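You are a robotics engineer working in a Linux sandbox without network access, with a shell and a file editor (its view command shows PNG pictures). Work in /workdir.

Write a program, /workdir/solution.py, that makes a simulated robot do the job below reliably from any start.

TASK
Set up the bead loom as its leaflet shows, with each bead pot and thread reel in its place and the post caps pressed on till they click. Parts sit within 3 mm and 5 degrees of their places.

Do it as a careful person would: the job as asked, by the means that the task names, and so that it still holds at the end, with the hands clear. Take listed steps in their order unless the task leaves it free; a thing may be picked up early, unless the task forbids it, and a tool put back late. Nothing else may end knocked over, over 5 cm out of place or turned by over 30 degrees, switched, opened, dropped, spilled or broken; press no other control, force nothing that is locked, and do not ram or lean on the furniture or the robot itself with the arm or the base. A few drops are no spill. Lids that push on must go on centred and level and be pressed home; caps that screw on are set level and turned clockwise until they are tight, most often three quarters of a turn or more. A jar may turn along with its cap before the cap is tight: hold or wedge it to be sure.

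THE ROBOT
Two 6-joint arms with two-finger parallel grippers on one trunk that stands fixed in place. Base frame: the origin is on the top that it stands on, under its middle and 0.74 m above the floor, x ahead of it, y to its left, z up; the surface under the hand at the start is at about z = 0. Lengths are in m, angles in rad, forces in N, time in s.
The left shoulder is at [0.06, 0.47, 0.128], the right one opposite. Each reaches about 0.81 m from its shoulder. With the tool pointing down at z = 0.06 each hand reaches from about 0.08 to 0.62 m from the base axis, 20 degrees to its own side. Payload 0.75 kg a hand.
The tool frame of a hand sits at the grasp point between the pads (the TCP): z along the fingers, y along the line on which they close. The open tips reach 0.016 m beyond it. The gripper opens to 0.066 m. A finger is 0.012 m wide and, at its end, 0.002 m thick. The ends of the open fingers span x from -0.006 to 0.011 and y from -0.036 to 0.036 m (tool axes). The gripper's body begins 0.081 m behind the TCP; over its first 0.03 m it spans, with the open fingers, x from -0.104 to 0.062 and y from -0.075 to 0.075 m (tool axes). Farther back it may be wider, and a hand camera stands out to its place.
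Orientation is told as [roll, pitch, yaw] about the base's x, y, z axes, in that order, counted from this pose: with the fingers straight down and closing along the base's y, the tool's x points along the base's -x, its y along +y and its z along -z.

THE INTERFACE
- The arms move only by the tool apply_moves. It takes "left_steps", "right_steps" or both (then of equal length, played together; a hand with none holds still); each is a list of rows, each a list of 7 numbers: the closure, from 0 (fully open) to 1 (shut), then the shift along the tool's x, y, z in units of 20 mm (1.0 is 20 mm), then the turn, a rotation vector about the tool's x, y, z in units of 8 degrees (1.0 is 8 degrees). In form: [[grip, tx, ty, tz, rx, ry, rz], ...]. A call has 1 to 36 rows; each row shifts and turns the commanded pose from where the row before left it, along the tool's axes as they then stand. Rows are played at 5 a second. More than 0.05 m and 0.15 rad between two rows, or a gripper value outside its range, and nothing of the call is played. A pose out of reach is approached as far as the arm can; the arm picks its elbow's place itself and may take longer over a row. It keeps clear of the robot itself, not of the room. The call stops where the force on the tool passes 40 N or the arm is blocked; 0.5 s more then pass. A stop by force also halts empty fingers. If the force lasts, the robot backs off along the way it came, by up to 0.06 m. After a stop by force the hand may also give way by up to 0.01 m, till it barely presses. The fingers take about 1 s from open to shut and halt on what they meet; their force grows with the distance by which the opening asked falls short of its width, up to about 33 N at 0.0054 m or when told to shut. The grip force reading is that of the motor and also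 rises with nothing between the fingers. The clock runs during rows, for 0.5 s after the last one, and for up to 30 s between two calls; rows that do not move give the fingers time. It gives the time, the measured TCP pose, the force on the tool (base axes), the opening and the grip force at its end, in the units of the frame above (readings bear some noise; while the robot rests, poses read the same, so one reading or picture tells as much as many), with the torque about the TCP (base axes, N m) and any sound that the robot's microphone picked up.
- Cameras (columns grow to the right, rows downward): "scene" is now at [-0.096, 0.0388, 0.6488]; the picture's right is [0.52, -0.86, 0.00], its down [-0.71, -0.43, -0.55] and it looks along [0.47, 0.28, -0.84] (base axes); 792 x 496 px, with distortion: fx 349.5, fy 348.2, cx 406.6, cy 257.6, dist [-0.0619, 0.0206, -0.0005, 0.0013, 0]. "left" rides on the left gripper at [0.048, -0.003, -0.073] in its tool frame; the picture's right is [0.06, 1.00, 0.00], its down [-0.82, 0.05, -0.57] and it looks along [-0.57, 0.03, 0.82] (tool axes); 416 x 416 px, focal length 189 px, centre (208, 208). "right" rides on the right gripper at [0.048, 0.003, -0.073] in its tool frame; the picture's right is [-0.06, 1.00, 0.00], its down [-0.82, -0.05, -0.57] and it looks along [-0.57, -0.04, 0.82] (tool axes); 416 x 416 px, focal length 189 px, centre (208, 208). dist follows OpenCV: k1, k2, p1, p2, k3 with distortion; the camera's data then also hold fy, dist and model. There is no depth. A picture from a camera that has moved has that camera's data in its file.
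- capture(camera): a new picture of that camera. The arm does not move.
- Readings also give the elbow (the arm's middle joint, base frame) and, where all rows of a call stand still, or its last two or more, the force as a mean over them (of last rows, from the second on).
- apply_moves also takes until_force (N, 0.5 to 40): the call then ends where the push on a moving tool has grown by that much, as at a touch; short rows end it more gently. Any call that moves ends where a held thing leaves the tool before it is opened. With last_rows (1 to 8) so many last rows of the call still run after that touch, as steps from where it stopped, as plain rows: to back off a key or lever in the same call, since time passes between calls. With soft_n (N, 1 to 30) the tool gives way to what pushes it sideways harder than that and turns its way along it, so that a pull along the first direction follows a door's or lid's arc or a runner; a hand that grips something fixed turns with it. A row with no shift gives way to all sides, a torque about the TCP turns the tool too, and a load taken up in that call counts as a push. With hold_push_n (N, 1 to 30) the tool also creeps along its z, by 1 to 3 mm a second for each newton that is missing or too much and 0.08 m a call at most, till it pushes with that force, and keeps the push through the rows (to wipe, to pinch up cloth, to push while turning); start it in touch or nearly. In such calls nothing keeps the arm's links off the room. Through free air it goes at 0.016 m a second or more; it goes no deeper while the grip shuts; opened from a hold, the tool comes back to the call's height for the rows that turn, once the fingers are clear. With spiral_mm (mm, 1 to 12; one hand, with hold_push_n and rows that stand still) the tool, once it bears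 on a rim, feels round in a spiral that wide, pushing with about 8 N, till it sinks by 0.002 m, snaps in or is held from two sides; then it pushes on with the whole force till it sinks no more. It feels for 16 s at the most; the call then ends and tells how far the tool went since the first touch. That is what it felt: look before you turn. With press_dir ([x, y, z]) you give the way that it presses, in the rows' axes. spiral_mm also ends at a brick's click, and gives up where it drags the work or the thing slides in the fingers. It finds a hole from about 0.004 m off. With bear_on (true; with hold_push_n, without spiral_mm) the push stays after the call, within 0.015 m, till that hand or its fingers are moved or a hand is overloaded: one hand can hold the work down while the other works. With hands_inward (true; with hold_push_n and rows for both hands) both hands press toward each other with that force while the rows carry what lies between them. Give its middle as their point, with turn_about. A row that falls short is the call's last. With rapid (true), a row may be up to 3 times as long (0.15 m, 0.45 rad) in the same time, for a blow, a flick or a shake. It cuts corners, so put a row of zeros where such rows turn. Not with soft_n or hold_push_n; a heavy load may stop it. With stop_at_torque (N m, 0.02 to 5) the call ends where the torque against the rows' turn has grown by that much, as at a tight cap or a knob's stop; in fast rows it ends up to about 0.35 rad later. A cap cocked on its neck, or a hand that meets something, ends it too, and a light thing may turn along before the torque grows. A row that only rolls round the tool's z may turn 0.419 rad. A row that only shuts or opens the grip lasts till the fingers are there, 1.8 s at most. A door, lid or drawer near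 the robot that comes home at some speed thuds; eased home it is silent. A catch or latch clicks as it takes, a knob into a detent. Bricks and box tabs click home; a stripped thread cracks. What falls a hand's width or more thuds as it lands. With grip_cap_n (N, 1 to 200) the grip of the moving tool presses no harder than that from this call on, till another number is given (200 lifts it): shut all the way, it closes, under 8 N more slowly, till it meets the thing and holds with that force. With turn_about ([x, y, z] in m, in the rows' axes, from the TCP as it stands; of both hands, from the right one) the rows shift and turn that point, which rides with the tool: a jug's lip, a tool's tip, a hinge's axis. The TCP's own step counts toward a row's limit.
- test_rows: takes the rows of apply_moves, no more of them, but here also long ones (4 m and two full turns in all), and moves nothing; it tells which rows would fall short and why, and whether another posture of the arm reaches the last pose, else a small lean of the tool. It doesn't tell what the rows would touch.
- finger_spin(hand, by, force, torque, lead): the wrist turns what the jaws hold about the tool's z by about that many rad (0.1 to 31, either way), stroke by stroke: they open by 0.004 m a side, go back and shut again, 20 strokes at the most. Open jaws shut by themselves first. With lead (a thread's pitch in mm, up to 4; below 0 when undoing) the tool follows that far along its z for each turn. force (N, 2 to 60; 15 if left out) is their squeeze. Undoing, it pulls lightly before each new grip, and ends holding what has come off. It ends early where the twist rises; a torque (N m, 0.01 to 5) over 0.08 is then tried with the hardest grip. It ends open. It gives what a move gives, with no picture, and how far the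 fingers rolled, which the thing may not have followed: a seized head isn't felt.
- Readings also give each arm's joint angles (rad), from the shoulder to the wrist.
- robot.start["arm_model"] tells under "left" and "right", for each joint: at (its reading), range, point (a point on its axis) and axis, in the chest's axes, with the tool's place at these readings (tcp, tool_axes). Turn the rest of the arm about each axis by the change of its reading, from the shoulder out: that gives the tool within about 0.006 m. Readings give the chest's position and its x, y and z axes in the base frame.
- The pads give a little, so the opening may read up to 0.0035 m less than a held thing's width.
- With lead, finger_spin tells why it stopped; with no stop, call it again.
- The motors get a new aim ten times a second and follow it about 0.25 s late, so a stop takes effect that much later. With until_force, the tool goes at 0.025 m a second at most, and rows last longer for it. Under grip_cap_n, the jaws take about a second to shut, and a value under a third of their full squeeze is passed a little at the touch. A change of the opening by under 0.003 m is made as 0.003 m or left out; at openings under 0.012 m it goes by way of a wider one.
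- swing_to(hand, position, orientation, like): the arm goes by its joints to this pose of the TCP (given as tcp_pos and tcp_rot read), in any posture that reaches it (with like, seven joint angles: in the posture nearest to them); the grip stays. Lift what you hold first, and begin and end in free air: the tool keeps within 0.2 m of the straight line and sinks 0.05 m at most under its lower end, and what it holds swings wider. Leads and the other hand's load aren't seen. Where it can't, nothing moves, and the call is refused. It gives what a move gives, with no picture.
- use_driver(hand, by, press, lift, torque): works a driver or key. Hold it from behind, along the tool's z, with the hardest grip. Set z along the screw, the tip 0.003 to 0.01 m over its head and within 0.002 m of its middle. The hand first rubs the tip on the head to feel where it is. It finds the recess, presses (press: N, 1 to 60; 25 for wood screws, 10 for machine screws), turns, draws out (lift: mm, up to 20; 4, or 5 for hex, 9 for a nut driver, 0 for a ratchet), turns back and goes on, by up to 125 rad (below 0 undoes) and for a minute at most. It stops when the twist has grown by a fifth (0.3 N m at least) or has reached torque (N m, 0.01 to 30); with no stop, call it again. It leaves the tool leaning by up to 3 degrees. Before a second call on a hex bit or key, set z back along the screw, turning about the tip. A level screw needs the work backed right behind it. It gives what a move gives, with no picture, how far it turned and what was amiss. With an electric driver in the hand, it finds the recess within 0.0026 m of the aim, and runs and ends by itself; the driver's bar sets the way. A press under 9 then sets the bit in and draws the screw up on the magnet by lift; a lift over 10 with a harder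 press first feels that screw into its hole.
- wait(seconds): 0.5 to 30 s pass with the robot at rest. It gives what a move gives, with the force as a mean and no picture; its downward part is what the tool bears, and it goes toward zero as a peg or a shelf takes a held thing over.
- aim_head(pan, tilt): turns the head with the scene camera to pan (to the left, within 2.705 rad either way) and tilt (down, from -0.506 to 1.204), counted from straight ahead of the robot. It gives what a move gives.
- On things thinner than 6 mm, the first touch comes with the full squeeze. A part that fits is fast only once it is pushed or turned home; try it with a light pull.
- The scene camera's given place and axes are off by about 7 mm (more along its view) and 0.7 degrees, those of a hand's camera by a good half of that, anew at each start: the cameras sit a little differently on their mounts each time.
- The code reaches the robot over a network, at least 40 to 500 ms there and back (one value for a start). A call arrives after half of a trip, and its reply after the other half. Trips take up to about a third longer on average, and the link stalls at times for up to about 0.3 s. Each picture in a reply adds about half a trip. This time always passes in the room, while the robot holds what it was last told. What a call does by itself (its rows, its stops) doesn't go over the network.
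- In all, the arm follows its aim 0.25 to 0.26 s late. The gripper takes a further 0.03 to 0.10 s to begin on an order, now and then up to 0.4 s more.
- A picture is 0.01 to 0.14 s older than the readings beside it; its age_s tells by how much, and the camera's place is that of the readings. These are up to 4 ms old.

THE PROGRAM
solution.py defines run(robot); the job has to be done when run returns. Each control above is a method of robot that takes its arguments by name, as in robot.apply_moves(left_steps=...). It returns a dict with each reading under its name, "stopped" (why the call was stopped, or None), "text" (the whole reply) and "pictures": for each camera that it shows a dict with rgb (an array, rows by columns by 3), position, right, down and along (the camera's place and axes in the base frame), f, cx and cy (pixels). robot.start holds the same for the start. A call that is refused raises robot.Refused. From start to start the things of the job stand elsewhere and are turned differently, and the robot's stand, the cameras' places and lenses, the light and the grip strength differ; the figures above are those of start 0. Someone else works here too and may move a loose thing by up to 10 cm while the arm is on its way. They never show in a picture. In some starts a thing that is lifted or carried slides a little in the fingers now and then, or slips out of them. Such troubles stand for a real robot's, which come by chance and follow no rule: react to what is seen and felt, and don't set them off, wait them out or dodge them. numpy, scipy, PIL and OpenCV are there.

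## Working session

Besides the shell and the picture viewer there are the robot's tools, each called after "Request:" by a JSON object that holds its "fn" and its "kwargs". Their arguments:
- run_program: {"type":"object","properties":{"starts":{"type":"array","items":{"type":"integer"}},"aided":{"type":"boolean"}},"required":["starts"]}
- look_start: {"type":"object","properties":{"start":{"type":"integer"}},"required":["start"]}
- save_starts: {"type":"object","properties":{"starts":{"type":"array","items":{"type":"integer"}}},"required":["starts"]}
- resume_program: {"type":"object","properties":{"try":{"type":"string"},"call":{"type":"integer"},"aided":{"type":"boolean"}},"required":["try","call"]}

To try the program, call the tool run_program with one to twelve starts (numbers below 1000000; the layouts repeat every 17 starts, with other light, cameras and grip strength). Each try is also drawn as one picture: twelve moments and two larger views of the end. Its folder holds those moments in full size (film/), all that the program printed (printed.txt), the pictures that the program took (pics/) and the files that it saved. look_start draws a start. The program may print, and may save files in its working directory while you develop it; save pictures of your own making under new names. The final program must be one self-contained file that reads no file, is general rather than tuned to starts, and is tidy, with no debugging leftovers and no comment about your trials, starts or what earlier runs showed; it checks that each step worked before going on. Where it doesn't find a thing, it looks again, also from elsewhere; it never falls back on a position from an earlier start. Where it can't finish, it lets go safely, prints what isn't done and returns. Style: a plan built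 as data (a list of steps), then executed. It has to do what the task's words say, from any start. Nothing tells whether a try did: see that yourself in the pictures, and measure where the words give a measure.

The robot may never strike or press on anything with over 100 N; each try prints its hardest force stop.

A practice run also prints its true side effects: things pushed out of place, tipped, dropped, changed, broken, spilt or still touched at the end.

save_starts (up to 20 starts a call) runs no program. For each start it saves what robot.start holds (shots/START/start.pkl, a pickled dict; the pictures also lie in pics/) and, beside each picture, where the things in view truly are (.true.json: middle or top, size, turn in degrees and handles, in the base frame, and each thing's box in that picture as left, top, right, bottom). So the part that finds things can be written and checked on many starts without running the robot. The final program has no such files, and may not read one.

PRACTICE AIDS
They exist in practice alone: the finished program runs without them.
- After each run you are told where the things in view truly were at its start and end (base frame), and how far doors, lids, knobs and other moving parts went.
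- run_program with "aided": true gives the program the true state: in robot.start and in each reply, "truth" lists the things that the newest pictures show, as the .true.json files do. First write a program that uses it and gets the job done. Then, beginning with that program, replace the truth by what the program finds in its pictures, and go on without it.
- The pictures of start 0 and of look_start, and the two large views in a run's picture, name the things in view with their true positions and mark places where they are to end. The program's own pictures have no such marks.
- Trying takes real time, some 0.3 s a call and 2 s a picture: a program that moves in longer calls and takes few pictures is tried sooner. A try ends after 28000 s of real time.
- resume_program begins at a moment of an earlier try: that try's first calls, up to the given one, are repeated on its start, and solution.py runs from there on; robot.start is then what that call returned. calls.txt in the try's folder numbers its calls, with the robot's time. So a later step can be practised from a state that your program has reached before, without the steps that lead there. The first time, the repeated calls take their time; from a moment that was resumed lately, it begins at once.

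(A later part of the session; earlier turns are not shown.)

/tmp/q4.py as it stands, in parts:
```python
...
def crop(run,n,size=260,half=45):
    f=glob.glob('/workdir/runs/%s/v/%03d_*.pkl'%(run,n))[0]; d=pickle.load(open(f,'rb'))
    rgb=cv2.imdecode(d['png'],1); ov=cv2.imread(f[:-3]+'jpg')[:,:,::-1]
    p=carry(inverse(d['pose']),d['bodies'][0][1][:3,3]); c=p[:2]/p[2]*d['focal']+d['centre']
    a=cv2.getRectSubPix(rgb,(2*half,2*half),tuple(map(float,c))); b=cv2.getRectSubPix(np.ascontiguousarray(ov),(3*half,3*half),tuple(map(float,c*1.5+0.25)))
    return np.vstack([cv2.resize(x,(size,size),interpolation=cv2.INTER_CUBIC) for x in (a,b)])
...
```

```bash
cd /workdir; cat > /tmp/ends.py <<'E'
import sys,glob
from PIL import Image
run=sys.argv[1]; ims=[]
for d in sorted(glob.glob('/workdir/runs/%s_start*'%run)):
    print(d[-3:], [f.split('/')[-1][:3] for f in sorted(glob.glob(d+'/pics/*scene*.png'))], open(d+'/printed.txt').read().strip())
    f=sorted(glob.glob(d+'/film/*'))
    ims.append(Image.open(f[-1]).convert('RGB'))
print(ims[0].size, Image.open(d+'/film.png').size)
E
python3 /tmp/ends.py 046; for s in 174 175 176 177 178 179 180 181; do echo $s $(grep -ci "snap" runs/046_start$s/calls.txt); done; head -5 runs/046_start174/calls.txt
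```

```text
174 ['000', '007', '029'] The loom is set up.
175 ['000', '007', '029'] The loom is set up.
176 ['000', '007', '030', '347', '362'] The loom is set up.
177 ['000', '008', '030'] The loom is set up.
178 ['000', '007', '029'] The loom is set up.
179 ['000', '007', '028'] The loom is set up.
180 ['000', '007', '029'] The loom is set up.
181 ['000', '007', '029', '422'] The loom is set up.
(640, 400) (1280, 1000)
174 0
175 0
176 0
177 0
178 0
179 0
180 0
181 0
1 1.0 s swing_to
2 3.0 s apply_moves
3 3.9 s swing_to
4 8.3 s apply_moves
5 9.4 s aim_head
```

View /workdir/runs/046_start177/film.png

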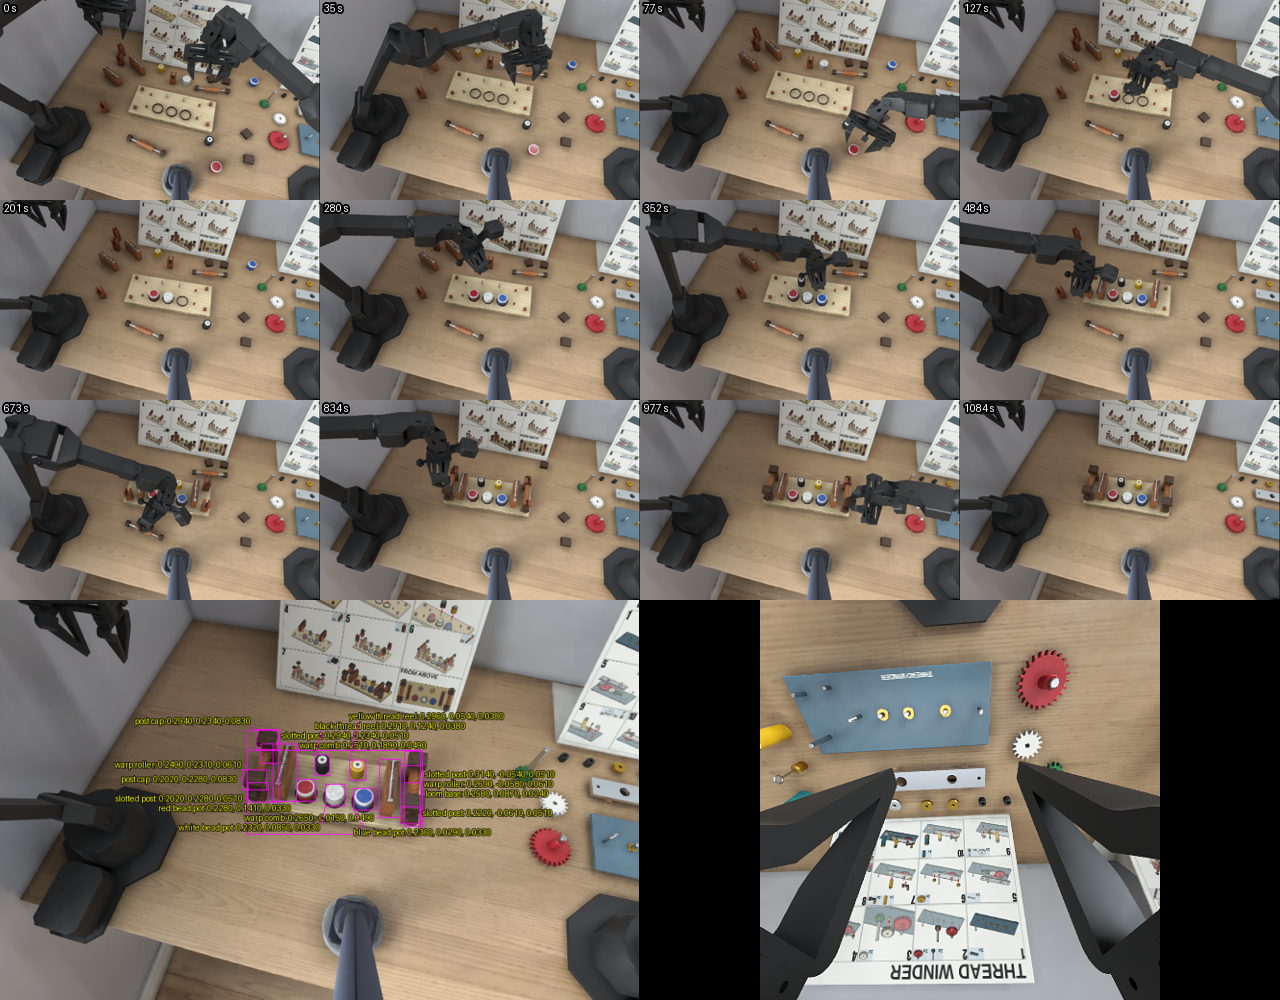

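```bash
cd /workdir; cat > /tmp/ends2.py <<'E'
import sys,glob
from PIL import Image, ImageDraw
run=sys.argv[1]; D=sorted(glob.glob('/workdir/runs/%s_start*'%run))
sheet=Image.new('RGB',(4*480,2*330+0))
for k,d in enumerate(D):
    im=Image.open(d+'/film/'+sorted(f.split('/')[-1] for f in glob.glob(d+'/film/*'))[-1]).convert('RGB')
    im=im.crop((200,70,500,276)).resize((480,330),Image.LANCZOS); ImageDraw.Draw(im).text((4,4),d[-3:],fill=(255,255,0))
    sheet.paste(im,(k%4*480,k//4*330))
sheet.save('/workdir/tmp/a.png')
sheet=Image.new('RGB',(6*320,4*320))
for k,d in enumerate(D):
    fs=sorted(glob.glob(d+'/pics/*.png'))[-3:]
    for j,f in enumerate(fs):
        im=Image.open(f).convert('RGB').resize((320,320),Image.LANCZOS); ImageDraw.Draw(im).text((4,4),d[-3:],fill=(255,255,0))
        sheet.paste(im,((k%2*3+j)*320,k//2*320))
sheet.save('/workdir/tmp/b.png')
E
python3 /tmp/ends2.py 046
```

```text
(no output)
```

View /workdir/tmp/b.png

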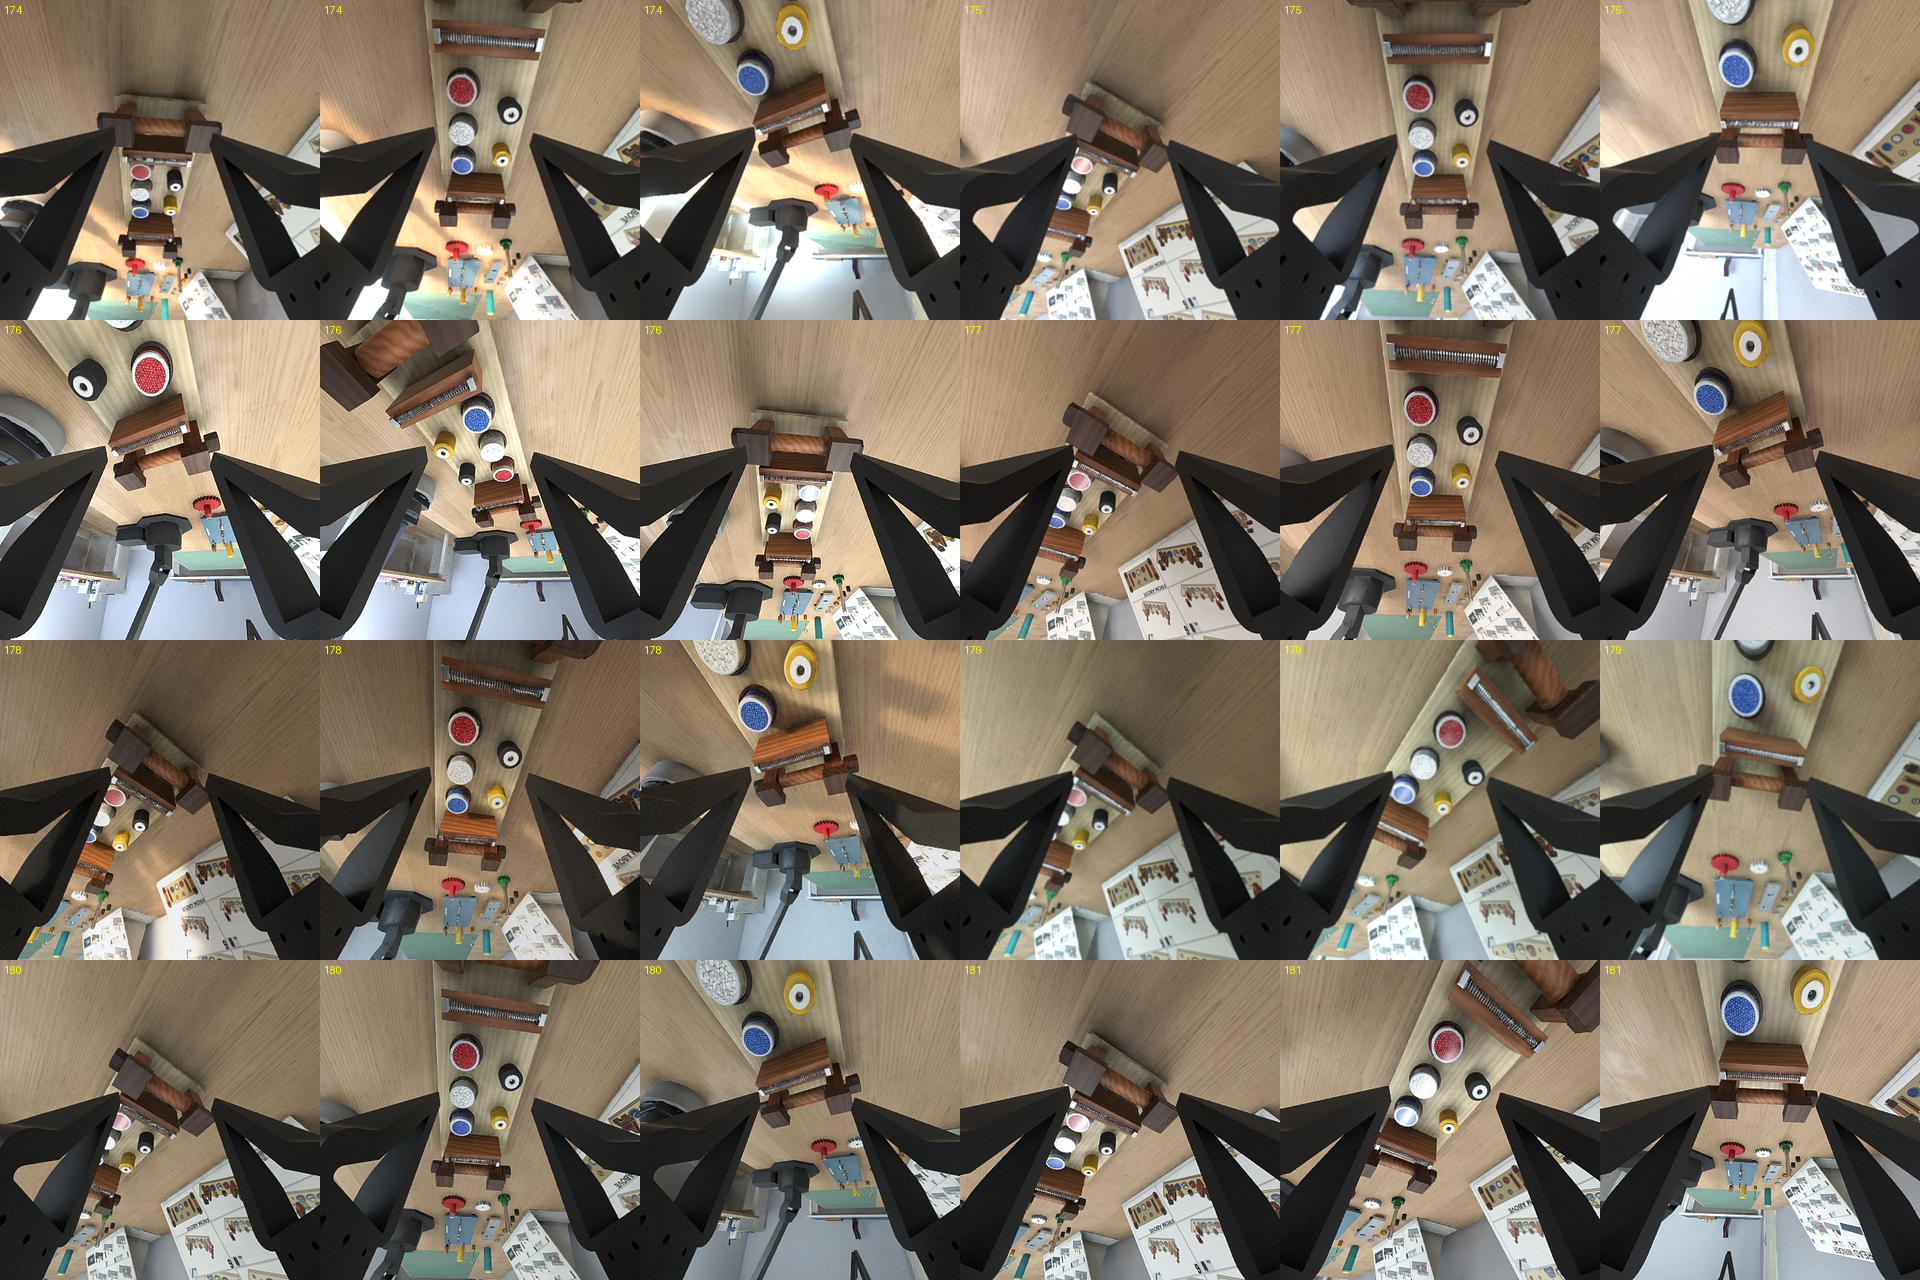

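```bash
cd /workdir; cat > /tmp/sb.py <<'E'
import sys,glob
from PIL import Image, ImageDraw
rows=[]
for a in sys.argv[1:]:
    run,n=a.split(':'); fs=sorted(glob.glob('/workdir/runs/%s/pics/*.png'%run))
    k=[i for i,f in enumerate(fs) if f.split('/')[-1].startswith(n)][0]; rows.append(fs[k-4:k+2])
sheet=Image.new('RGB',(6*330+200,330*len(rows)))
for r,fs in enumerate(rows):
    x=0
    for f in fs:
        im=Image.open(f).convert('RGB'); im=im.resize((im.width*330//im.height,330),Image.LANCZOS); ImageDraw.Draw(im).text((4,4),f.split('/')[-3][-3:]+' '+f.split('/')[-1],fill=(255,255,0)); sheet.paste(im,(x,r*330)); x+=im.width
sheet.save('/workdir/tmp/a.png')
E
python3 /tmp/sb.py 046_start176:347 046_start176:362 046_start181:422; sed -n 335,365p runs/046_start176/calls.txt | tr '\n' ';'; echo; sed -n 410,425p runs/046_start181/calls.txt | tr '\n' ';'
```

```text
335 575.1 s apply_moves;336 576.6 s apply_moves;337 576.8 s capture;338 578.1 s apply_moves;339 579.0 s apply_moves;340 580.5 s apply_moves;341 582.0 s apply_moves;342 583.7 s apply_moves;343 585.4 s apply_moves;344 585.6 s capture;345 589.7 s apply_moves;346 595.0 s apply_moves;347 595.2 s capture;348 596.8 s apply_moves;349 598.3 s apply_moves;350 598.5 s capture;351 600.2 s apply_moves;352 601.7 s apply_moves;353 603.0 s apply_moves;354 604.1 s apply_moves;355 605.9 s apply_moves;356 608.1 s apply_moves;357 612.1 s apply_moves;358 612.3 s capture;359 614.0 s apply_moves;360 615.7 s apply_moves;361 617.0 s apply_moves;362 617.2 s capture;363 618.8 s apply_moves;364 619.7 s apply_moves;365 621.0 s apply_moves;
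410 815.6 s apply_moves;411 818.0 s apply_moves;412 819.5 s swing_to;413 826.0 s apply_moves;414 826.4 s capture;415 828.2 s apply_moves;416 829.8 s apply_moves;417 830.2 s capture;418 832.2 s apply_moves;419 834.1 s apply_moves;420 835.4 s apply_moves;421 837.1 s apply_moves;422 839.4 s apply_moves;423 844.9 s apply_moves;424 845.3 s capture;425 847.7 s apply_moves;
```

View /workdir/tmp/a.png

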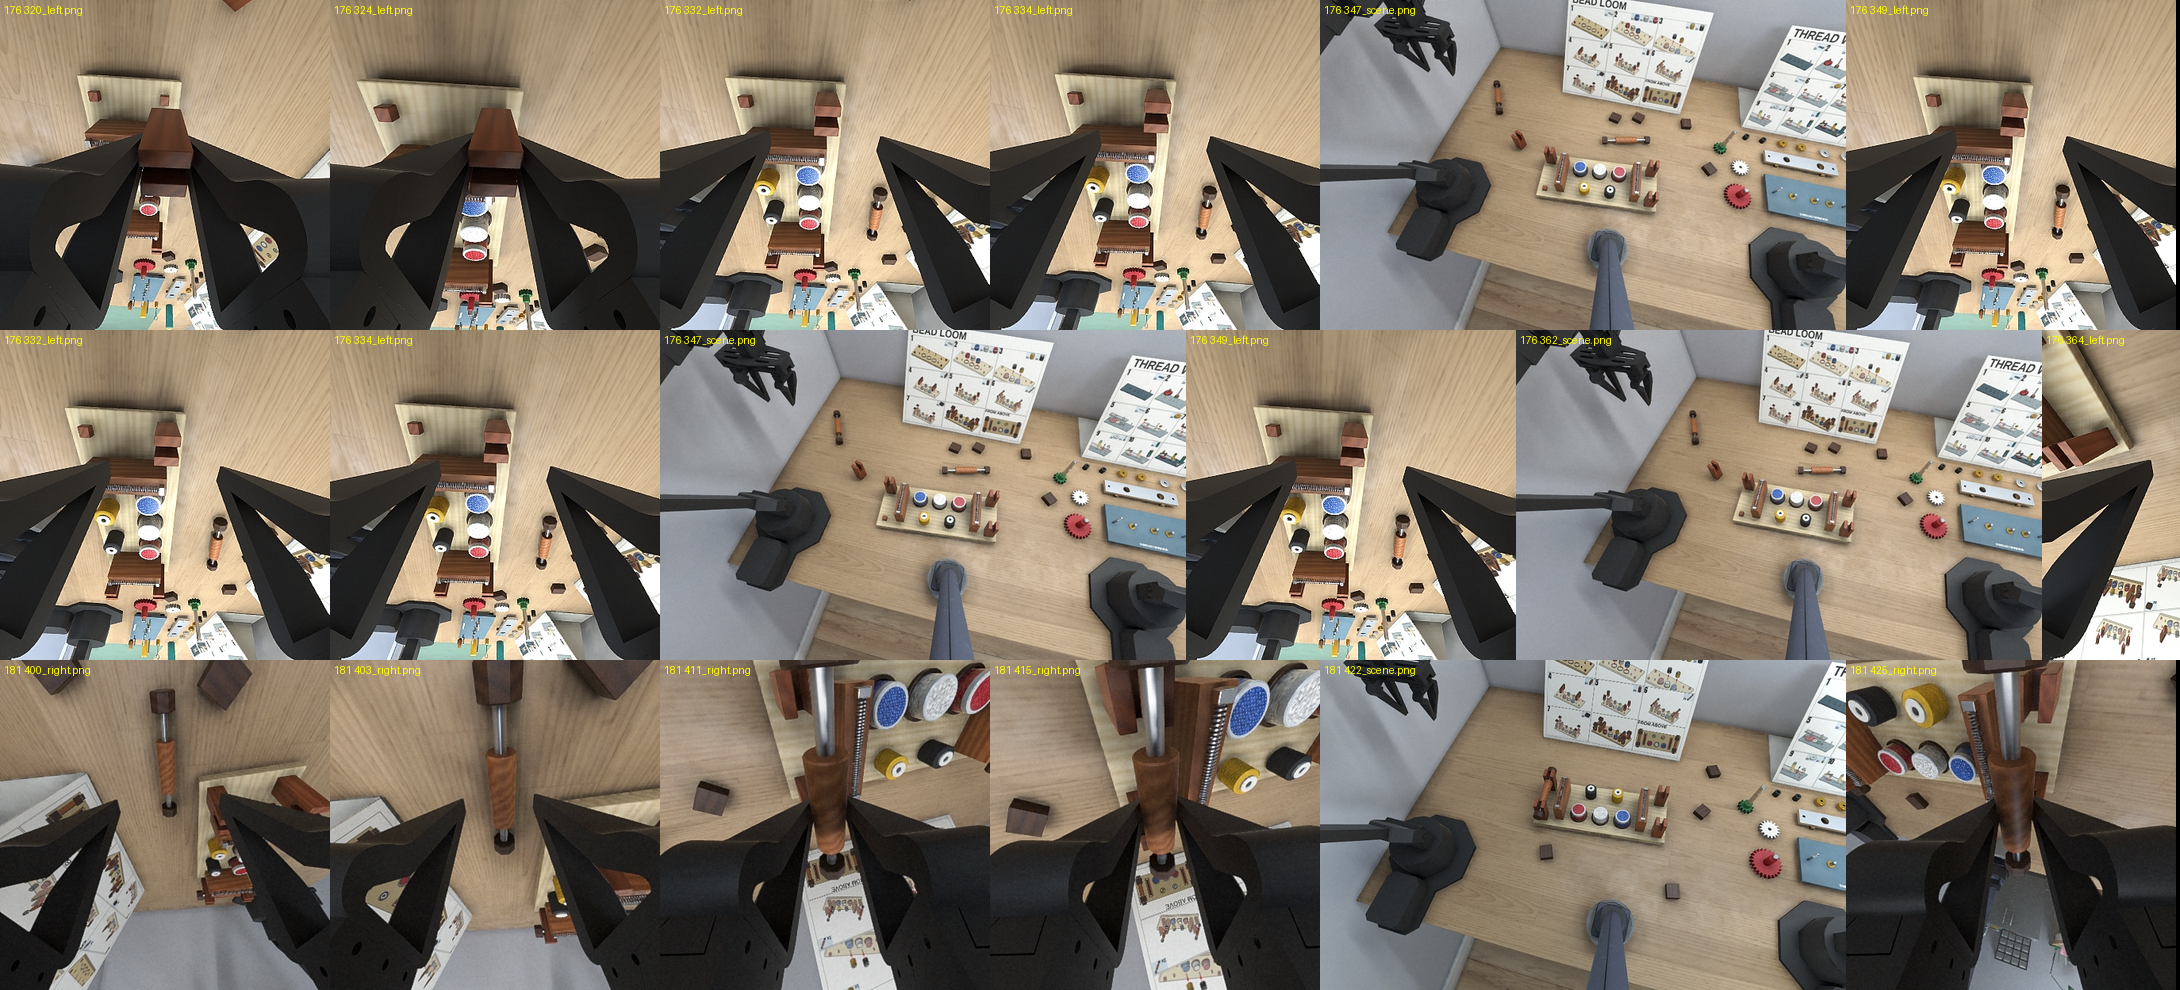

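Request:
{"fn": "run_program", "kwargs": {"starts": [182,183,184,185,186,187,188,189]}}

```text
start 182: the program ran to its end; ended at 884 s after 474 calls; force stops 0; side effects: none; picture: runs/047_start182/film.png
truly, at the start (base frame, m): loom base middle [0.27, 0.13, 0.024], turned -90.0 degrees; slotted post middle [0.308, 0.424, 0.032], turned 71.0 degrees; slotted post middle [0.147, 0.344, 0.032], turned 86.0 degrees; slotted post middle [0.351, 0.364, 0.032], turned -133.0 degrees; slotted post middle [0.366, 0.53, 0.032], turned -6.0 degrees; warp roller middle [0.439, 0.171, 0.012], turned 3.0 degrees; warp comb middle [0.212, 0.485, 0.03], turned 30.0 degrees; warp roller middle [0.411, -0.001, 0.012], turned -4.0 degrees; warp comb middle [0.42, 0.418, 0.03], turned 95.0 degrees; red bead pot middle [0.49, -0.207, 0.014], turned -108.0 degrees; white bead pot middle [0.098, -0.02, 0.014], turned 93.0 degrees; blue bead pot middle [0.26, -0.129, 0.014], turned -69.0 degrees; black thread reel middle [0.412, 0.294, 0.019], turned 112.0 degrees; yellow thread reel middle [0.414, 0.361, 0.019], turned 89.0 degrees; post cap middle [0.138, -0.093, 0.008], turned -70.0 degrees; post cap middle [0.148, 0.116, 0.008], turned -3.0 degrees
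truly, at the end (base frame, m): loom base middle [0.272, 0.129, 0.024], turned -90.0 degrees; slotted post middle [0.225, -0.016, 0.051], turned -90.0 degrees; slotted post middle [0.317, -0.016, 0.051], turned -91.0 degrees; slotted post middle [0.32, 0.273, 0.051], turned 89.0 degrees; slotted post middle [0.228, 0.274, 0.051], turned -90.0 degrees; warp roller middle [0.274, 0.274, 0.061], turned 90.0 degrees; warp comb middle [0.272, 0.027, 0.049], turned 89.0 degrees; warp roller middle [0.271, -0.016, 0.061], turned 90.0 degrees; warp comb middle [0.273, 0.231, 0.049], turned 90.0 degrees; red bead pot middle [0.247, 0.186, 0.033], turned 36.0 degrees; white bead pot middle [0.246, 0.13, 0.033], turned 56.0 degrees; blue bead pot middle [0.246, 0.073, 0.033], turned -16.0 degrees; black thread reel middle [0.309, 0.163, 0.038], turned 93.0 degrees; yellow thread reel middle [0.308, 0.094, 0.038], turned 88.0 degrees; post cap middle [0.317, -0.016, 0.084], turned 89.0 degrees; post cap middle [0.228, 0.274, 0.084], turned 90.0 degrees
The loom is set up.

start 183: the program ran to its end; ended at 872 s after 536 calls; force stops 1, the hardest at 42 N; side effects: none; picture: runs/047_start183/film.png
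truly, at the start (base frame, m): loom base middle [0.279, 0.159, 0.024], turned -92.0 degrees; slotted post middle [0.476, 0.369, 0.032], turned 20.0 degrees; slotted post middle [0.026, 0.276, 0.032], turned -141.0 degrees; slotted post middle [0.06, 0.199, 0.032], turned -99.0 degrees; slotted post middle [0.314, 0.465, 0.032], turned 94.0 degrees; warp roller middle [0.425, 0.226, 0.012], turned -4.0 degrees; warp comb middle [0.252, 0.546, 0.03], turned -83.0 degrees; warp roller middle [0.385, 0.035, 0.012], turned 0.0 degrees; warp comb middle [0.434, 0.461, 0.03], turned -159.0 degrees; red bead pot middle [0.061, -0.111, 0.014], turned 28.0 degrees; white bead pot middle [0.263, -0.145, 0.014], turned 72.0 degrees; blue bead pot middle [0.344, -0.111, 0.014], turned 123.0 degrees; black thread reel middle [0.195, -0.048, 0.019], turned 27.0 degrees; yellow thread reel middle [0.43, 0.037, 0.019], turned 78.0 degrees; post cap middle [0.205, -0.108, 0.008], turned 4.0 degrees; post cap middle [0.416, -0.154, 0.008], turned -51.0 degrees
truly, at the end (base frame, m): loom base middle [0.279, 0.159, 0.024], turned -92.0 degrees; slotted post middle [0.33, 0.302, 0.051], turned 89.0 degrees; slotted post middle [0.321, 0.012, 0.051], turned -92.0 degrees; slotted post middle [0.229, 0.015, 0.051], turned -92.0 degrees; slotted post middle [0.238, 0.305, 0.051], turned 89.0 degrees; warp roller middle [0.283, 0.304, 0.061], turned 88.0 degrees; warp comb middle [0.276, 0.056, 0.049], turned -92.0 degrees; warp roller middle [0.276, 0.013, 0.061], turned -92.0 degrees; warp comb middle [0.283, 0.26, 0.049], turned -92.0 degrees; red bead pot middle [0.255, 0.215, 0.033], turned -28.0 degrees; white bead pot middle [0.253, 0.16, 0.033], turned -131.0 degrees; blue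 bead pot middle [0.251, 0.104, 0.033], turned -168.0 degrees; black thread reel middle [0.316, 0.193, 0.038], turned -49.0 degrees; yellow thread reel middle [0.314, 0.123, 0.038], turned 59.0 degrees; post cap middle [0.33, 0.302, 0.084], turned 89.0 degrees; post cap middle [0.229, 0.015, 0.083], turned 88.0 degrees
The loom is set up.

start 184: the program ran to its end; ended at 954 s after 593 calls; force stops 0; side effects: none; picture: runs/047_start184/film.png
truly, at the start (base frame, m): loom base middle [0.29, 0.151, 0.024], turned -90.0 degrees; slotted post middle [0.178, 0.137, 0.032], turned 65.0 degrees; slotted post middle [0.329, 0.413, 0.032], turned 152.0 degrees; slotted post middle [0.148, 0.343, 0.032], turned -154.0 degrees; slotted post middle [0.442, 0.197, 0.032], turned -174.0 degrees; warp roller middle [0.389, 0.239, 0.012], turned -2.0 degrees; warp comb middle [0.042, 0.236, 0.03], turned 66.0 degrees; warp roller middle [0.401, -0.02, 0.012], turned -176.0 degrees; warp comb middle [0.397, 0.491, 0.03], turned 135.0 degrees; red bead pot middle [0.066, 0.093, 0.014], turned 115.0 degrees; white bead pot middle [0.409, -0.141, 0.014], turned -156.0 degrees; blue bead pot middle [0.323, -0.178, 0.014], turned 22.0 degrees; black thread reel middle [0.456, -0.031, 0.019], turned -170.0 degrees; yellow thread reel middle [0.44, 0.267, 0.019], turned 66.0 degrees; post cap middle [0.133, 0.067, 0.008], turned -94.0 degrees; post cap middle [0.234, -0.112, 0.008], turned -55.0 degrees
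truly, at the end (base frame, m): loom base middle [0.292, 0.15, 0.024], turned -90.0 degrees; slotted post middle [0.245, 0.006, 0.051], turned 90.0 degrees; slotted post middle [0.247, 0.296, 0.051], turned 91.0 degrees; slotted post middle [0.337, 0.005, 0.051], turned -91.0 degrees; slotted post middle [0.339, 0.295, 0.051], turned -90.0 degrees; warp roller middle [0.294, 0.295, 0.061], turned 90.0 degrees; warp comb middle [0.291, 0.049, 0.049], turned 90.0 degrees; warp roller middle [0.291, 0.005, 0.061], turned -91.0 degrees; warp comb middle [0.292, 0.253, 0.049], turned 90.0 degrees; red bead pot middle [0.265, 0.206, 0.033], turned 170.0 degrees; white bead pot middle [0.266, 0.15, 0.033], turned -15.0 degrees; blue bead pot middle [0.266, 0.095, 0.033], turned -177.0 degrees; black thread reel middle [0.328, 0.185, 0.038], turned 83.0 degrees; yellow thread reel middle [0.328, 0.115, 0.038], turned 103.0 degrees; post cap middle [0.337, 0.005, 0.083], turned 89.0 degrees; post cap middle [0.339, 0.295, 0.083], turned -90.0 degrees
The loom is set up.

start 185: the program ran to its end; ended at 982 s after 563 calls; force stops 0; side effects: none; picture: runs/047_start185/film.png
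truly, at the start (base frame, m): loom base middle [0.27, 0.13, 0.024], turned -90.0 degrees; slotted post middle [0.47, 0.376, 0.032], turned -115.0 degrees; slotted post middle [0.07, 0.318, 0.032], turned 47.0 degrees; slotted post middle [0.134, 0.185, 0.032], turned 67.0 degrees; slotted post middle [0.127, 0.302, 0.032], turned 50.0 degrees; warp roller middle [0.448, 0.176, 0.012], turned -7.0 degrees; warp comb middle [0.368, 0.459, 0.03], turned 117.0 degrees; warp roller middle [0.367, -0.02, 0.012], turned 2.0 degrees; warp comb middle [0.248, 0.527, 0.03], turned -35.0 degrees; red bead pot middle [0.361, -0.157, 0.014], turned -81.0 degrees; white bead pot middle [0.471, -0.199, 0.014], turned -155.0 degrees; blue bead pot middle [0.43, -0.117, 0.014], turned 162.0 degrees; black thread reel middle [0.132, 0.008, 0.019], turned 56.0 degrees; yellow thread reel middle [0.425, 0.296, 0.019], turned 95.0 degrees; post cap middle [0.462, -0.033, 0.008], turned -97.0 degrees; post cap middle [0.239, -0.213, 0.008], turned -36.0 degrees
truly, at the end (base frame, m): loom base middle [0.266, 0.138, 0.024], turned -90.0 degrees; slotted post middle [0.219, 0.282, 0.051], turned 91.0 degrees; slotted post middle [0.314, -0.007, 0.051], turned -90.0 degrees; slotted post middle [0.311, 0.283, 0.051], turned -90.0 degrees; slotted post middle [0.222, -0.007, 0.051], turned 90.0 degrees; warp roller middle [0.266, 0.282, 0.061], turned 91.0 degrees; warp comb middle [0.265, 0.24, 0.049], turned 90.0 degrees; warp roller middle [0.268, -0.007, 0.061], turned 90.0 degrees; warp comb middle [0.267, 0.036, 0.049], turned -89.0 degrees; red bead pot middle [0.24, 0.193, 0.033], turned 45.0 degrees; white bead pot middle [0.24, 0.137, 0.033], turned -121.0 degrees; blue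 bead pot middle [0.241, 0.082, 0.033], turned -179.0 degrees; black thread reel middle [0.302, 0.173, 0.038], turned 165.0 degrees; yellow thread reel middle [0.303, 0.103, 0.038], turned 60.0 degrees; post cap middle [0.311, 0.283, 0.083], turned -90.0 degrees; post cap middle [0.314, -0.007, 0.083], turned 90.0 degrees
The loom is set up.

start 186: the program ran to its end; ended at 1013 s after 605 calls; force stops 0; side effects: none; picture: runs/047_start186/film.png
truly, at the start (base frame, m): loom base middle [0.272, 0.103, 0.024], turned -87.0 degrees; slotted post middle [0.148, 0.198, 0.032], turned 98.0 degrees; slotted post middle [0.096, 0.306, 0.032], turned -8.0 degrees; slotted post middle [0.424, 0.18, 0.032], turned 123.0 degrees; slotted post middle [0.385, 0.397, 0.032], turned -83.0 degrees; warp roller middle [0.376, 0.225, 0.012], turned 0.0 degrees; warp comb middle [0.339, 0.347, 0.03], turned -87.0 degrees; warp roller middle [0.385, 0.035, 0.012], turned 0.0 degrees; warp comb middle [0.219, 0.381, 0.03], turned -71.0 degrees; red bead pot middle [0.434, 0.065, 0.014], turned 173.0 degrees; white bead pot middle [0.266, -0.148, 0.014], turned -108.0 degrees; blue bead pot middle [0.153, -0.076, 0.014], turned 58.0 degrees; black thread reel middle [0.323, -0.167, 0.019], turned -171.0 degrees; yellow thread reel middle [0.408, -0.125, 0.019], turned 5.0 degrees; post cap middle [0.545, -0.109, 0.008], turned -127.0 degrees; post cap middle [0.083, -0.103, 0.008], turned 86.0 degrees
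truly, at the end (base frame, m): loom base middle [0.267, 0.098, 0.024], turned -87.0 degrees; slotted post middle [0.228, -0.049, 0.051], turned 93.0 degrees; slotted post middle [0.32, -0.045, 0.051], turned 93.0 degrees; slotted post middle [0.215, 0.24, 0.051], turned 93.0 degrees; slotted post middle [0.307, 0.245, 0.051], turned -87.0 degrees; warp roller middle [0.261, 0.242, 0.061], turned 93.0 degrees; warp comb middle [0.263, 0.2, 0.049], turned -87.0 degrees; warp roller middle [0.274, -0.047, 0.061], turned 93.0 degrees; warp comb middle [0.272, -0.004, 0.049], turned -87.0 degrees; red bead pot middle [0.239, 0.153, 0.033], turned -166.0 degrees; white bead pot middle [0.242, 0.097, 0.033], turned 93.0 degrees; blue bead pot middle [0.244, 0.041, 0.033], turned 25.0 degrees; black thread reel middle [0.301, 0.134, 0.038], turned -166.0 degrees; yellow thread reel middle [0.304, 0.065, 0.038], turned 80.0 degrees; post cap middle [0.307, 0.245, 0.083], turned -87.0 degrees; post cap middle [0.215, 0.24, 0.083], turned -87.0 degrees
The loom is set up.

start 187: the program ran to its end; ended at 841 s after 566 calls; force stops 0; side effects: none; picture: runs/047_start187/film.png
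truly, at the start (base frame, m): loom base middle [0.169, 0.245, 0.024], turned 0.0 degrees; slotted post middle [0.383, 0.522, 0.032], turned -20.0 degrees; slotted post middle [0.257, 0.52, 0.032], turned 60.0 degrees; slotted post middle [0.294, 0.09, 0.032], turned 66.0 degrees; slotted post middle [0.208, 0.453, 0.032], turned -132.0 degrees; warp roller middle [0.126, 0.092, 0.012], turned -93.0 degrees; warp comb middle [0.308, 0.365, 0.03], turned -73.0 degrees; warp roller middle [0.401, 0.105, 0.012], turned -157.0 degrees; warp comb middle [0.317, 0.492, 0.03], turned -167.0 degrees; red bead pot middle [0.436, -0.01, 0.014], turned -68.0 degrees; white bead pot middle [0.398, 0.241, 0.014], turned -177.0 degrees; blue bead pot middle [0.111, -0.014, 0.014], turned 67.0 degrees; black thread reel middle [0.304, -0.164, 0.019], turned 146.0 degrees; yellow thread reel middle [0.527, 0.388, 0.019], turned -54.0 degrees; post cap middle [0.312, 0.016, 0.008], turned 2.0 degrees; post cap middle [0.196, -0.027, 0.008], turned -73.0 degrees
truly, at the end (base frame, m): loom base middle [0.227, 0.288, 0.024], turned 29.0 degrees; slotted post middle [0.123, 0.177, 0.051], turned 30.0 degrees; slotted post middle [0.376, 0.319, 0.051], turned 29.0 degrees; slotted post middle [0.078, 0.257, 0.051], turned 29.0 degrees; slotted post middle [0.331, 0.399, 0.051], turned -151.0 degrees; warp roller middle [0.354, 0.359, 0.061], turned -150.0 degrees; warp comb middle [0.316, 0.338, 0.049], turned -151.0 degrees; warp roller middle [0.1, 0.217, 0.061], turned -151.0 degrees; warp comb middle [0.138, 0.238, 0.049], turned -151.0 degrees; red bead pot middle [0.19, 0.238, 0.033], turned -165.0 degrees; white bead pot middle [0.239, 0.265, 0.033], turned -148.0 degrees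; blue bead pot middle [0.288, 0.292, 0.033], turned 60.0 degrees; black thread reel middle [0.179, 0.303, 0.038], turned 103.0 degrees; yellow thread reel middle [0.24, 0.336, 0.038], turned 154.0 degrees; post cap middle [0.123, 0.177, 0.083], turned -150.0 degrees; post cap middle [0.376, 0.319, 0.083], turned -151.0 degrees
The loom is set up.

start 188: the program ran to its end; ended at 1040 s after 588 calls; force stops 0; side effects: none; picture: runs/047_start188/film.png
truly, at the start (base frame, m): loom base middle [0.283, 0.154, 0.024], turned -87.0 degrees; slotted post middle [0.095, 0.113, 0.032], turned -53.0 degrees; slotted post middle [0.446, 0.441, 0.032], turned -76.0 degrees; slotted post middle [0.162, 0.311, 0.032], turned 126.0 degrees; slotted post middle [0.106, 0.187, 0.032], turned 67.0 degrees; warp roller middle [0.213, 0.423, 0.012], turned 147.0 degrees; warp comb middle [0.047, 0.309, 0.03], turned 22.0 degrees; warp roller middle [0.428, 0.198, 0.012], turned -14.0 degrees; warp comb middle [0.355, 0.448, 0.03], turned 102.0 degrees; red bead pot middle [0.09, 0.028, 0.014], turned 88.0 degrees; white bead pot middle [0.202, -0.079, 0.014], turned -126.0 degrees; blue bead pot middle [0.252, -0.197, 0.014], turned -71.0 degrees; black thread reel middle [0.499, -0.15, 0.019], turned 144.0 degrees; yellow thread reel middle [0.332, -0.071, 0.019], turned -176.0 degrees; post cap middle [0.405, -0.053, 0.008], turned 24.0 degrees; post cap middle [0.418, -0.11, 0.008], turned 80.0 degrees
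truly, at the end (base frame, m): loom base middle [0.283, 0.156, 0.024], turned -87.0 degrees; slotted post middle [0.336, 0.013, 0.051], turned 93.0 degrees; slotted post middle [0.229, 0.298, 0.051], turned -87.0 degrees; slotted post middle [0.321, 0.303, 0.051], turned 93.0 degrees; slotted post middle [0.244, 0.008, 0.051], turned 93.0 degrees; warp roller middle [0.291, 0.011, 0.061], turned 93.0 degrees; warp comb middle [0.288, 0.054, 0.049], turned 93.0 degrees; warp roller middle [0.276, 0.3, 0.061], turned 93.0 degrees; warp comb middle [0.277, 0.258, 0.049], turned 93.0 degrees; red bead pot middle [0.254, 0.21, 0.033], turned 127.0 degrees; white bead pot middle [0.257, 0.154, 0.033], turned 129.0 degrees; blue bead pot middle [0.259, 0.099, 0.033], turned 166.0 degrees; black thread reel middle [0.317, 0.193, 0.038], turned -141.0 degrees; yellow thread reel middle [0.32, 0.122, 0.038], turned -155.0 degrees; post cap middle [0.321, 0.303, 0.083], turned -87.0 degrees; post cap middle [0.229, 0.298, 0.083], turned 93.0 degrees
The loom is set up.

start 189: the program ran to its end; ended at 1313 s after 632 calls; force stops 0; side effects: none; picture: runs/047_start189/film.png
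truly, at the start (base frame, m): loom base middle [0.264, 0.112, 0.024], turned -83.0 degrees; slotted post middle [0.276, 0.323, 0.032], turned -76.0 degrees; slotted post middle [0.13, 0.213, 0.032], turned -144.0 degrees; slotted post middle [0.439, 0.26, 0.032], turned -41.0 degrees; slotted post middle [0.092, 0.037, 0.032], turned -18.0 degrees; warp roller middle [0.391, 0.21, 0.012], turned -3.0 degrees; warp comb middle [0.439, 0.332, 0.03], turned -100.0 degrees; warp roller middle [0.382, -0.033, 0.012], turned 2.0 degrees; warp comb middle [0.042, 0.311, 0.03], turned -174.0 degrees; red bead pot middle [0.297, -0.107, 0.014], turned 33.0 degrees; white bead pot middle [0.439, -0.067, 0.014], turned 97.0 degrees; blue bead pot middle [0.109, -0.184, 0.014], turned -4.0 degrees; black thread reel middle [0.412, -0.147, 0.019], turned 46.0 degrees; yellow thread reel middle [0.443, 0.05, 0.019], turned 78.0 degrees; post cap middle [0.187, -0.155, 0.008], turned -175.0 degrees; post cap middle [0.203, -0.208, 0.008], turned 68.0 degrees
truly, at the end (base frame, m): loom base middle [0.267, 0.114, 0.024], turned -84.0 degrees; slotted post middle [0.237, -0.035, 0.051], turned 96.0 degrees; slotted post middle [0.206, 0.253, 0.051], turned 96.0 degrees; slotted post middle [0.297, 0.263, 0.051], turned 96.0 degrees; slotted post middle [0.328, -0.025, 0.051], turned 96.0 degrees; warp roller middle [0.253, 0.258, 0.061], turned 96.0 degrees; warp comb middle [0.256, 0.216, 0.049], turned -84.0 degrees; warp roller middle [0.283, -0.03, 0.061], turned 96.0 degrees; warp comb middle [0.006, 0.311, 0.03], turned 173.0 degrees; red bead pot middle [0.235, 0.167, 0.033], turned -121.0 degrees; white bead pot middle [0.241, 0.112, 0.033], turned 157.0 degrees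; blue bead pot middle [0.247, 0.056, 0.033], turned -52.0 degrees; black thread reel middle [0.299, 0.152, 0.038], turned -128.0 degrees; yellow thread reel middle [0.307, 0.083, 0.038], turned 67.0 degrees; post cap middle [0.297, 0.263, 0.083], turned 96.0 degrees; post cap middle [0.237, -0.035, 0.083], turned -83.0 degrees
Not done: comb at 102, 0 mm (no way was found to bring the comb to its place)
```

```bash
cd /workdir; python3 /tmp/ends.py 047; python3 /tmp/ends2.py 047; ls runs/047_start189/pics | tr '\n' ' '
```

```text
182 ['000', '007', '030'] The loom is set up.
183 ['000', '007', '028'] The loom is set up.
184 ['000', '007', '028', '122'] The loom is set up.
185 ['000', '007', '029'] The loom is set up.
186 ['000', '007', '029', '573'] The loom is set up.
187 ['000', '007', '010', '031', '223'] The loom is set up.
188 ['000', '007', '028'] The loom is set up.
189 ['000', '007', '030', '033', '268', '283', '298', '313', '328', '675', '676', '677', '678', '679'] Not done: comb at 102, 0 mm (no way was found to bring the comb to its place)
(640, 400) (1280, 1000)
000_left.json 000_left.png 000_right.json 000_right.png 000_scene.json 000_scene.png 007_scene.json 007_scene.png 010_left.json 010_left.png 012_left.json 012_left.png 015_left.json 015_left.png 019_right.json 019_right.png 023_right.json 023_right.png 026_right.json 026_right.png 030_scene.json 030_scene.png 033_scene.json 033_scene.png 036_left.json 036_left.png 039_left.json 039_left.png 050_left.json 050_left.png 055_left.json 055_left.png 063_left.json 063_left.png 068_right.json 068_right.png 072_right.json 072_right.png 081_right.json 081_right.png 086_right.json 086_right.png 094_right.json 094_right.png 098_right.json 098_right.png 101_right.json 101_right.png 110_right.json 110_right.png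 115_right.json 115_right.png 124_right.json 124_right.png 128_right.json 128_right.png 131_right.json 131_right.png 140_right.json 140_right.png 153_left.json 153_left.png 156_left.json 156_left.png 165_left.json 165_left.png 169_left.json 169_left.png 177_left.json 177_left.png 179_left.json 179_left.png 183_left.json 183_left.png 191_left.json 191_left.png 196_left.json 196_left.png 203_left.json 203_left.png 206_left.json 206_left.png 209_left.json 209_left.png 217_left.json 217_left.png 222_left.json 222_left.png 229_left.json 229_left.png 231_left.json 231_left.png 235_left.json 235_left.png 243_left.json 243_left.png 254_left.json 254_left.png 257_left.json 257_left.png 268_scene.json 268_scene.png 270_left.json 270_left.png 273_left.json 273_left.png 283_scene.json 283_scene.png 285_left.json 285_left.png 288_left.json 288_left.png 298_scene.json 298_scene.png 300_left.json 300_left.png 303_left.json 303_left.png 313_scene.json 313_scene.png 315_left.json 315_left.png 318_left.json 318_left.png 328_scene.json 328_scene.png 330_left.json 330_left.png 333_left.json 333_left.png 336_left.json 336_left.png 344_left.json 344_left.png 349_left.json 349_left.png 356_left.json 356_left.png 358_left.json 358_left.png 361_left.json 361_left.png 370_left.json 370_left.png 374_left.json 374_left.png 381_left.json 381_left.png 383_left.json 383_left.png 386_left.json 386_left.png 395_left.json 395_left.png 399_left.json 399_left.png 406_left.json 406_left.png 411_left.json 411_left.png 414_left.json 414_left.png 422_left.json 422_left.png 426_left.json 426_left.png 434_left.json 434_left.png 437_left.json 437_left.png 440_left.json 440_left.png 448_left.json 448_left.png 452_left.json 452_left.png 460_left.json 460_left.png 463_right.json 463_right.png 466_right.json 466_right.png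 473_right.json 473_right.png 477_right.json 477_right.png 485_right.json 485_right.png 488_right.json 488_right.png 491_right.json 491_right.png 499_right.json 499_right.png 510_left.json 510_left.png 513_left.json 513_left.png 520_left.json 520_left.png 523_left.json 523_left.png 533_left.json 533_left.png 543_right.json 543_right.png 547_right.json 547_right.png 554_right.json 554_right.png 565_left.json 565_left.png 568_left.json 568_left.png 576_left.json 576_left.png 579_left.json 579_left.png 588_left.json 588_left.png 598_right.json 598_right.png 601_right.json 601_right.png 609_right.json 609_right.png 612_right.json 612_right.png 623_right.json 623_right.png 632_right.json 632_right.png 635_right.json 635_right.png 643_right.json 643_right.png 646_right.json 646_right.png 657_right.json 657_right.png 667_left.json 667_left.png 669_left.json 669_left.png 672_left.json 672_left.png 675_scene.json 675_scene.png 676_scene.json 676_scene.png 677_scene.json 677_scene.png 678_scene.json 678_scene.png 679_scene.json 679_scene.png 681_left.json 681_left.png 683_left.json 683_left.png 685_left.json 685_left.png 
```

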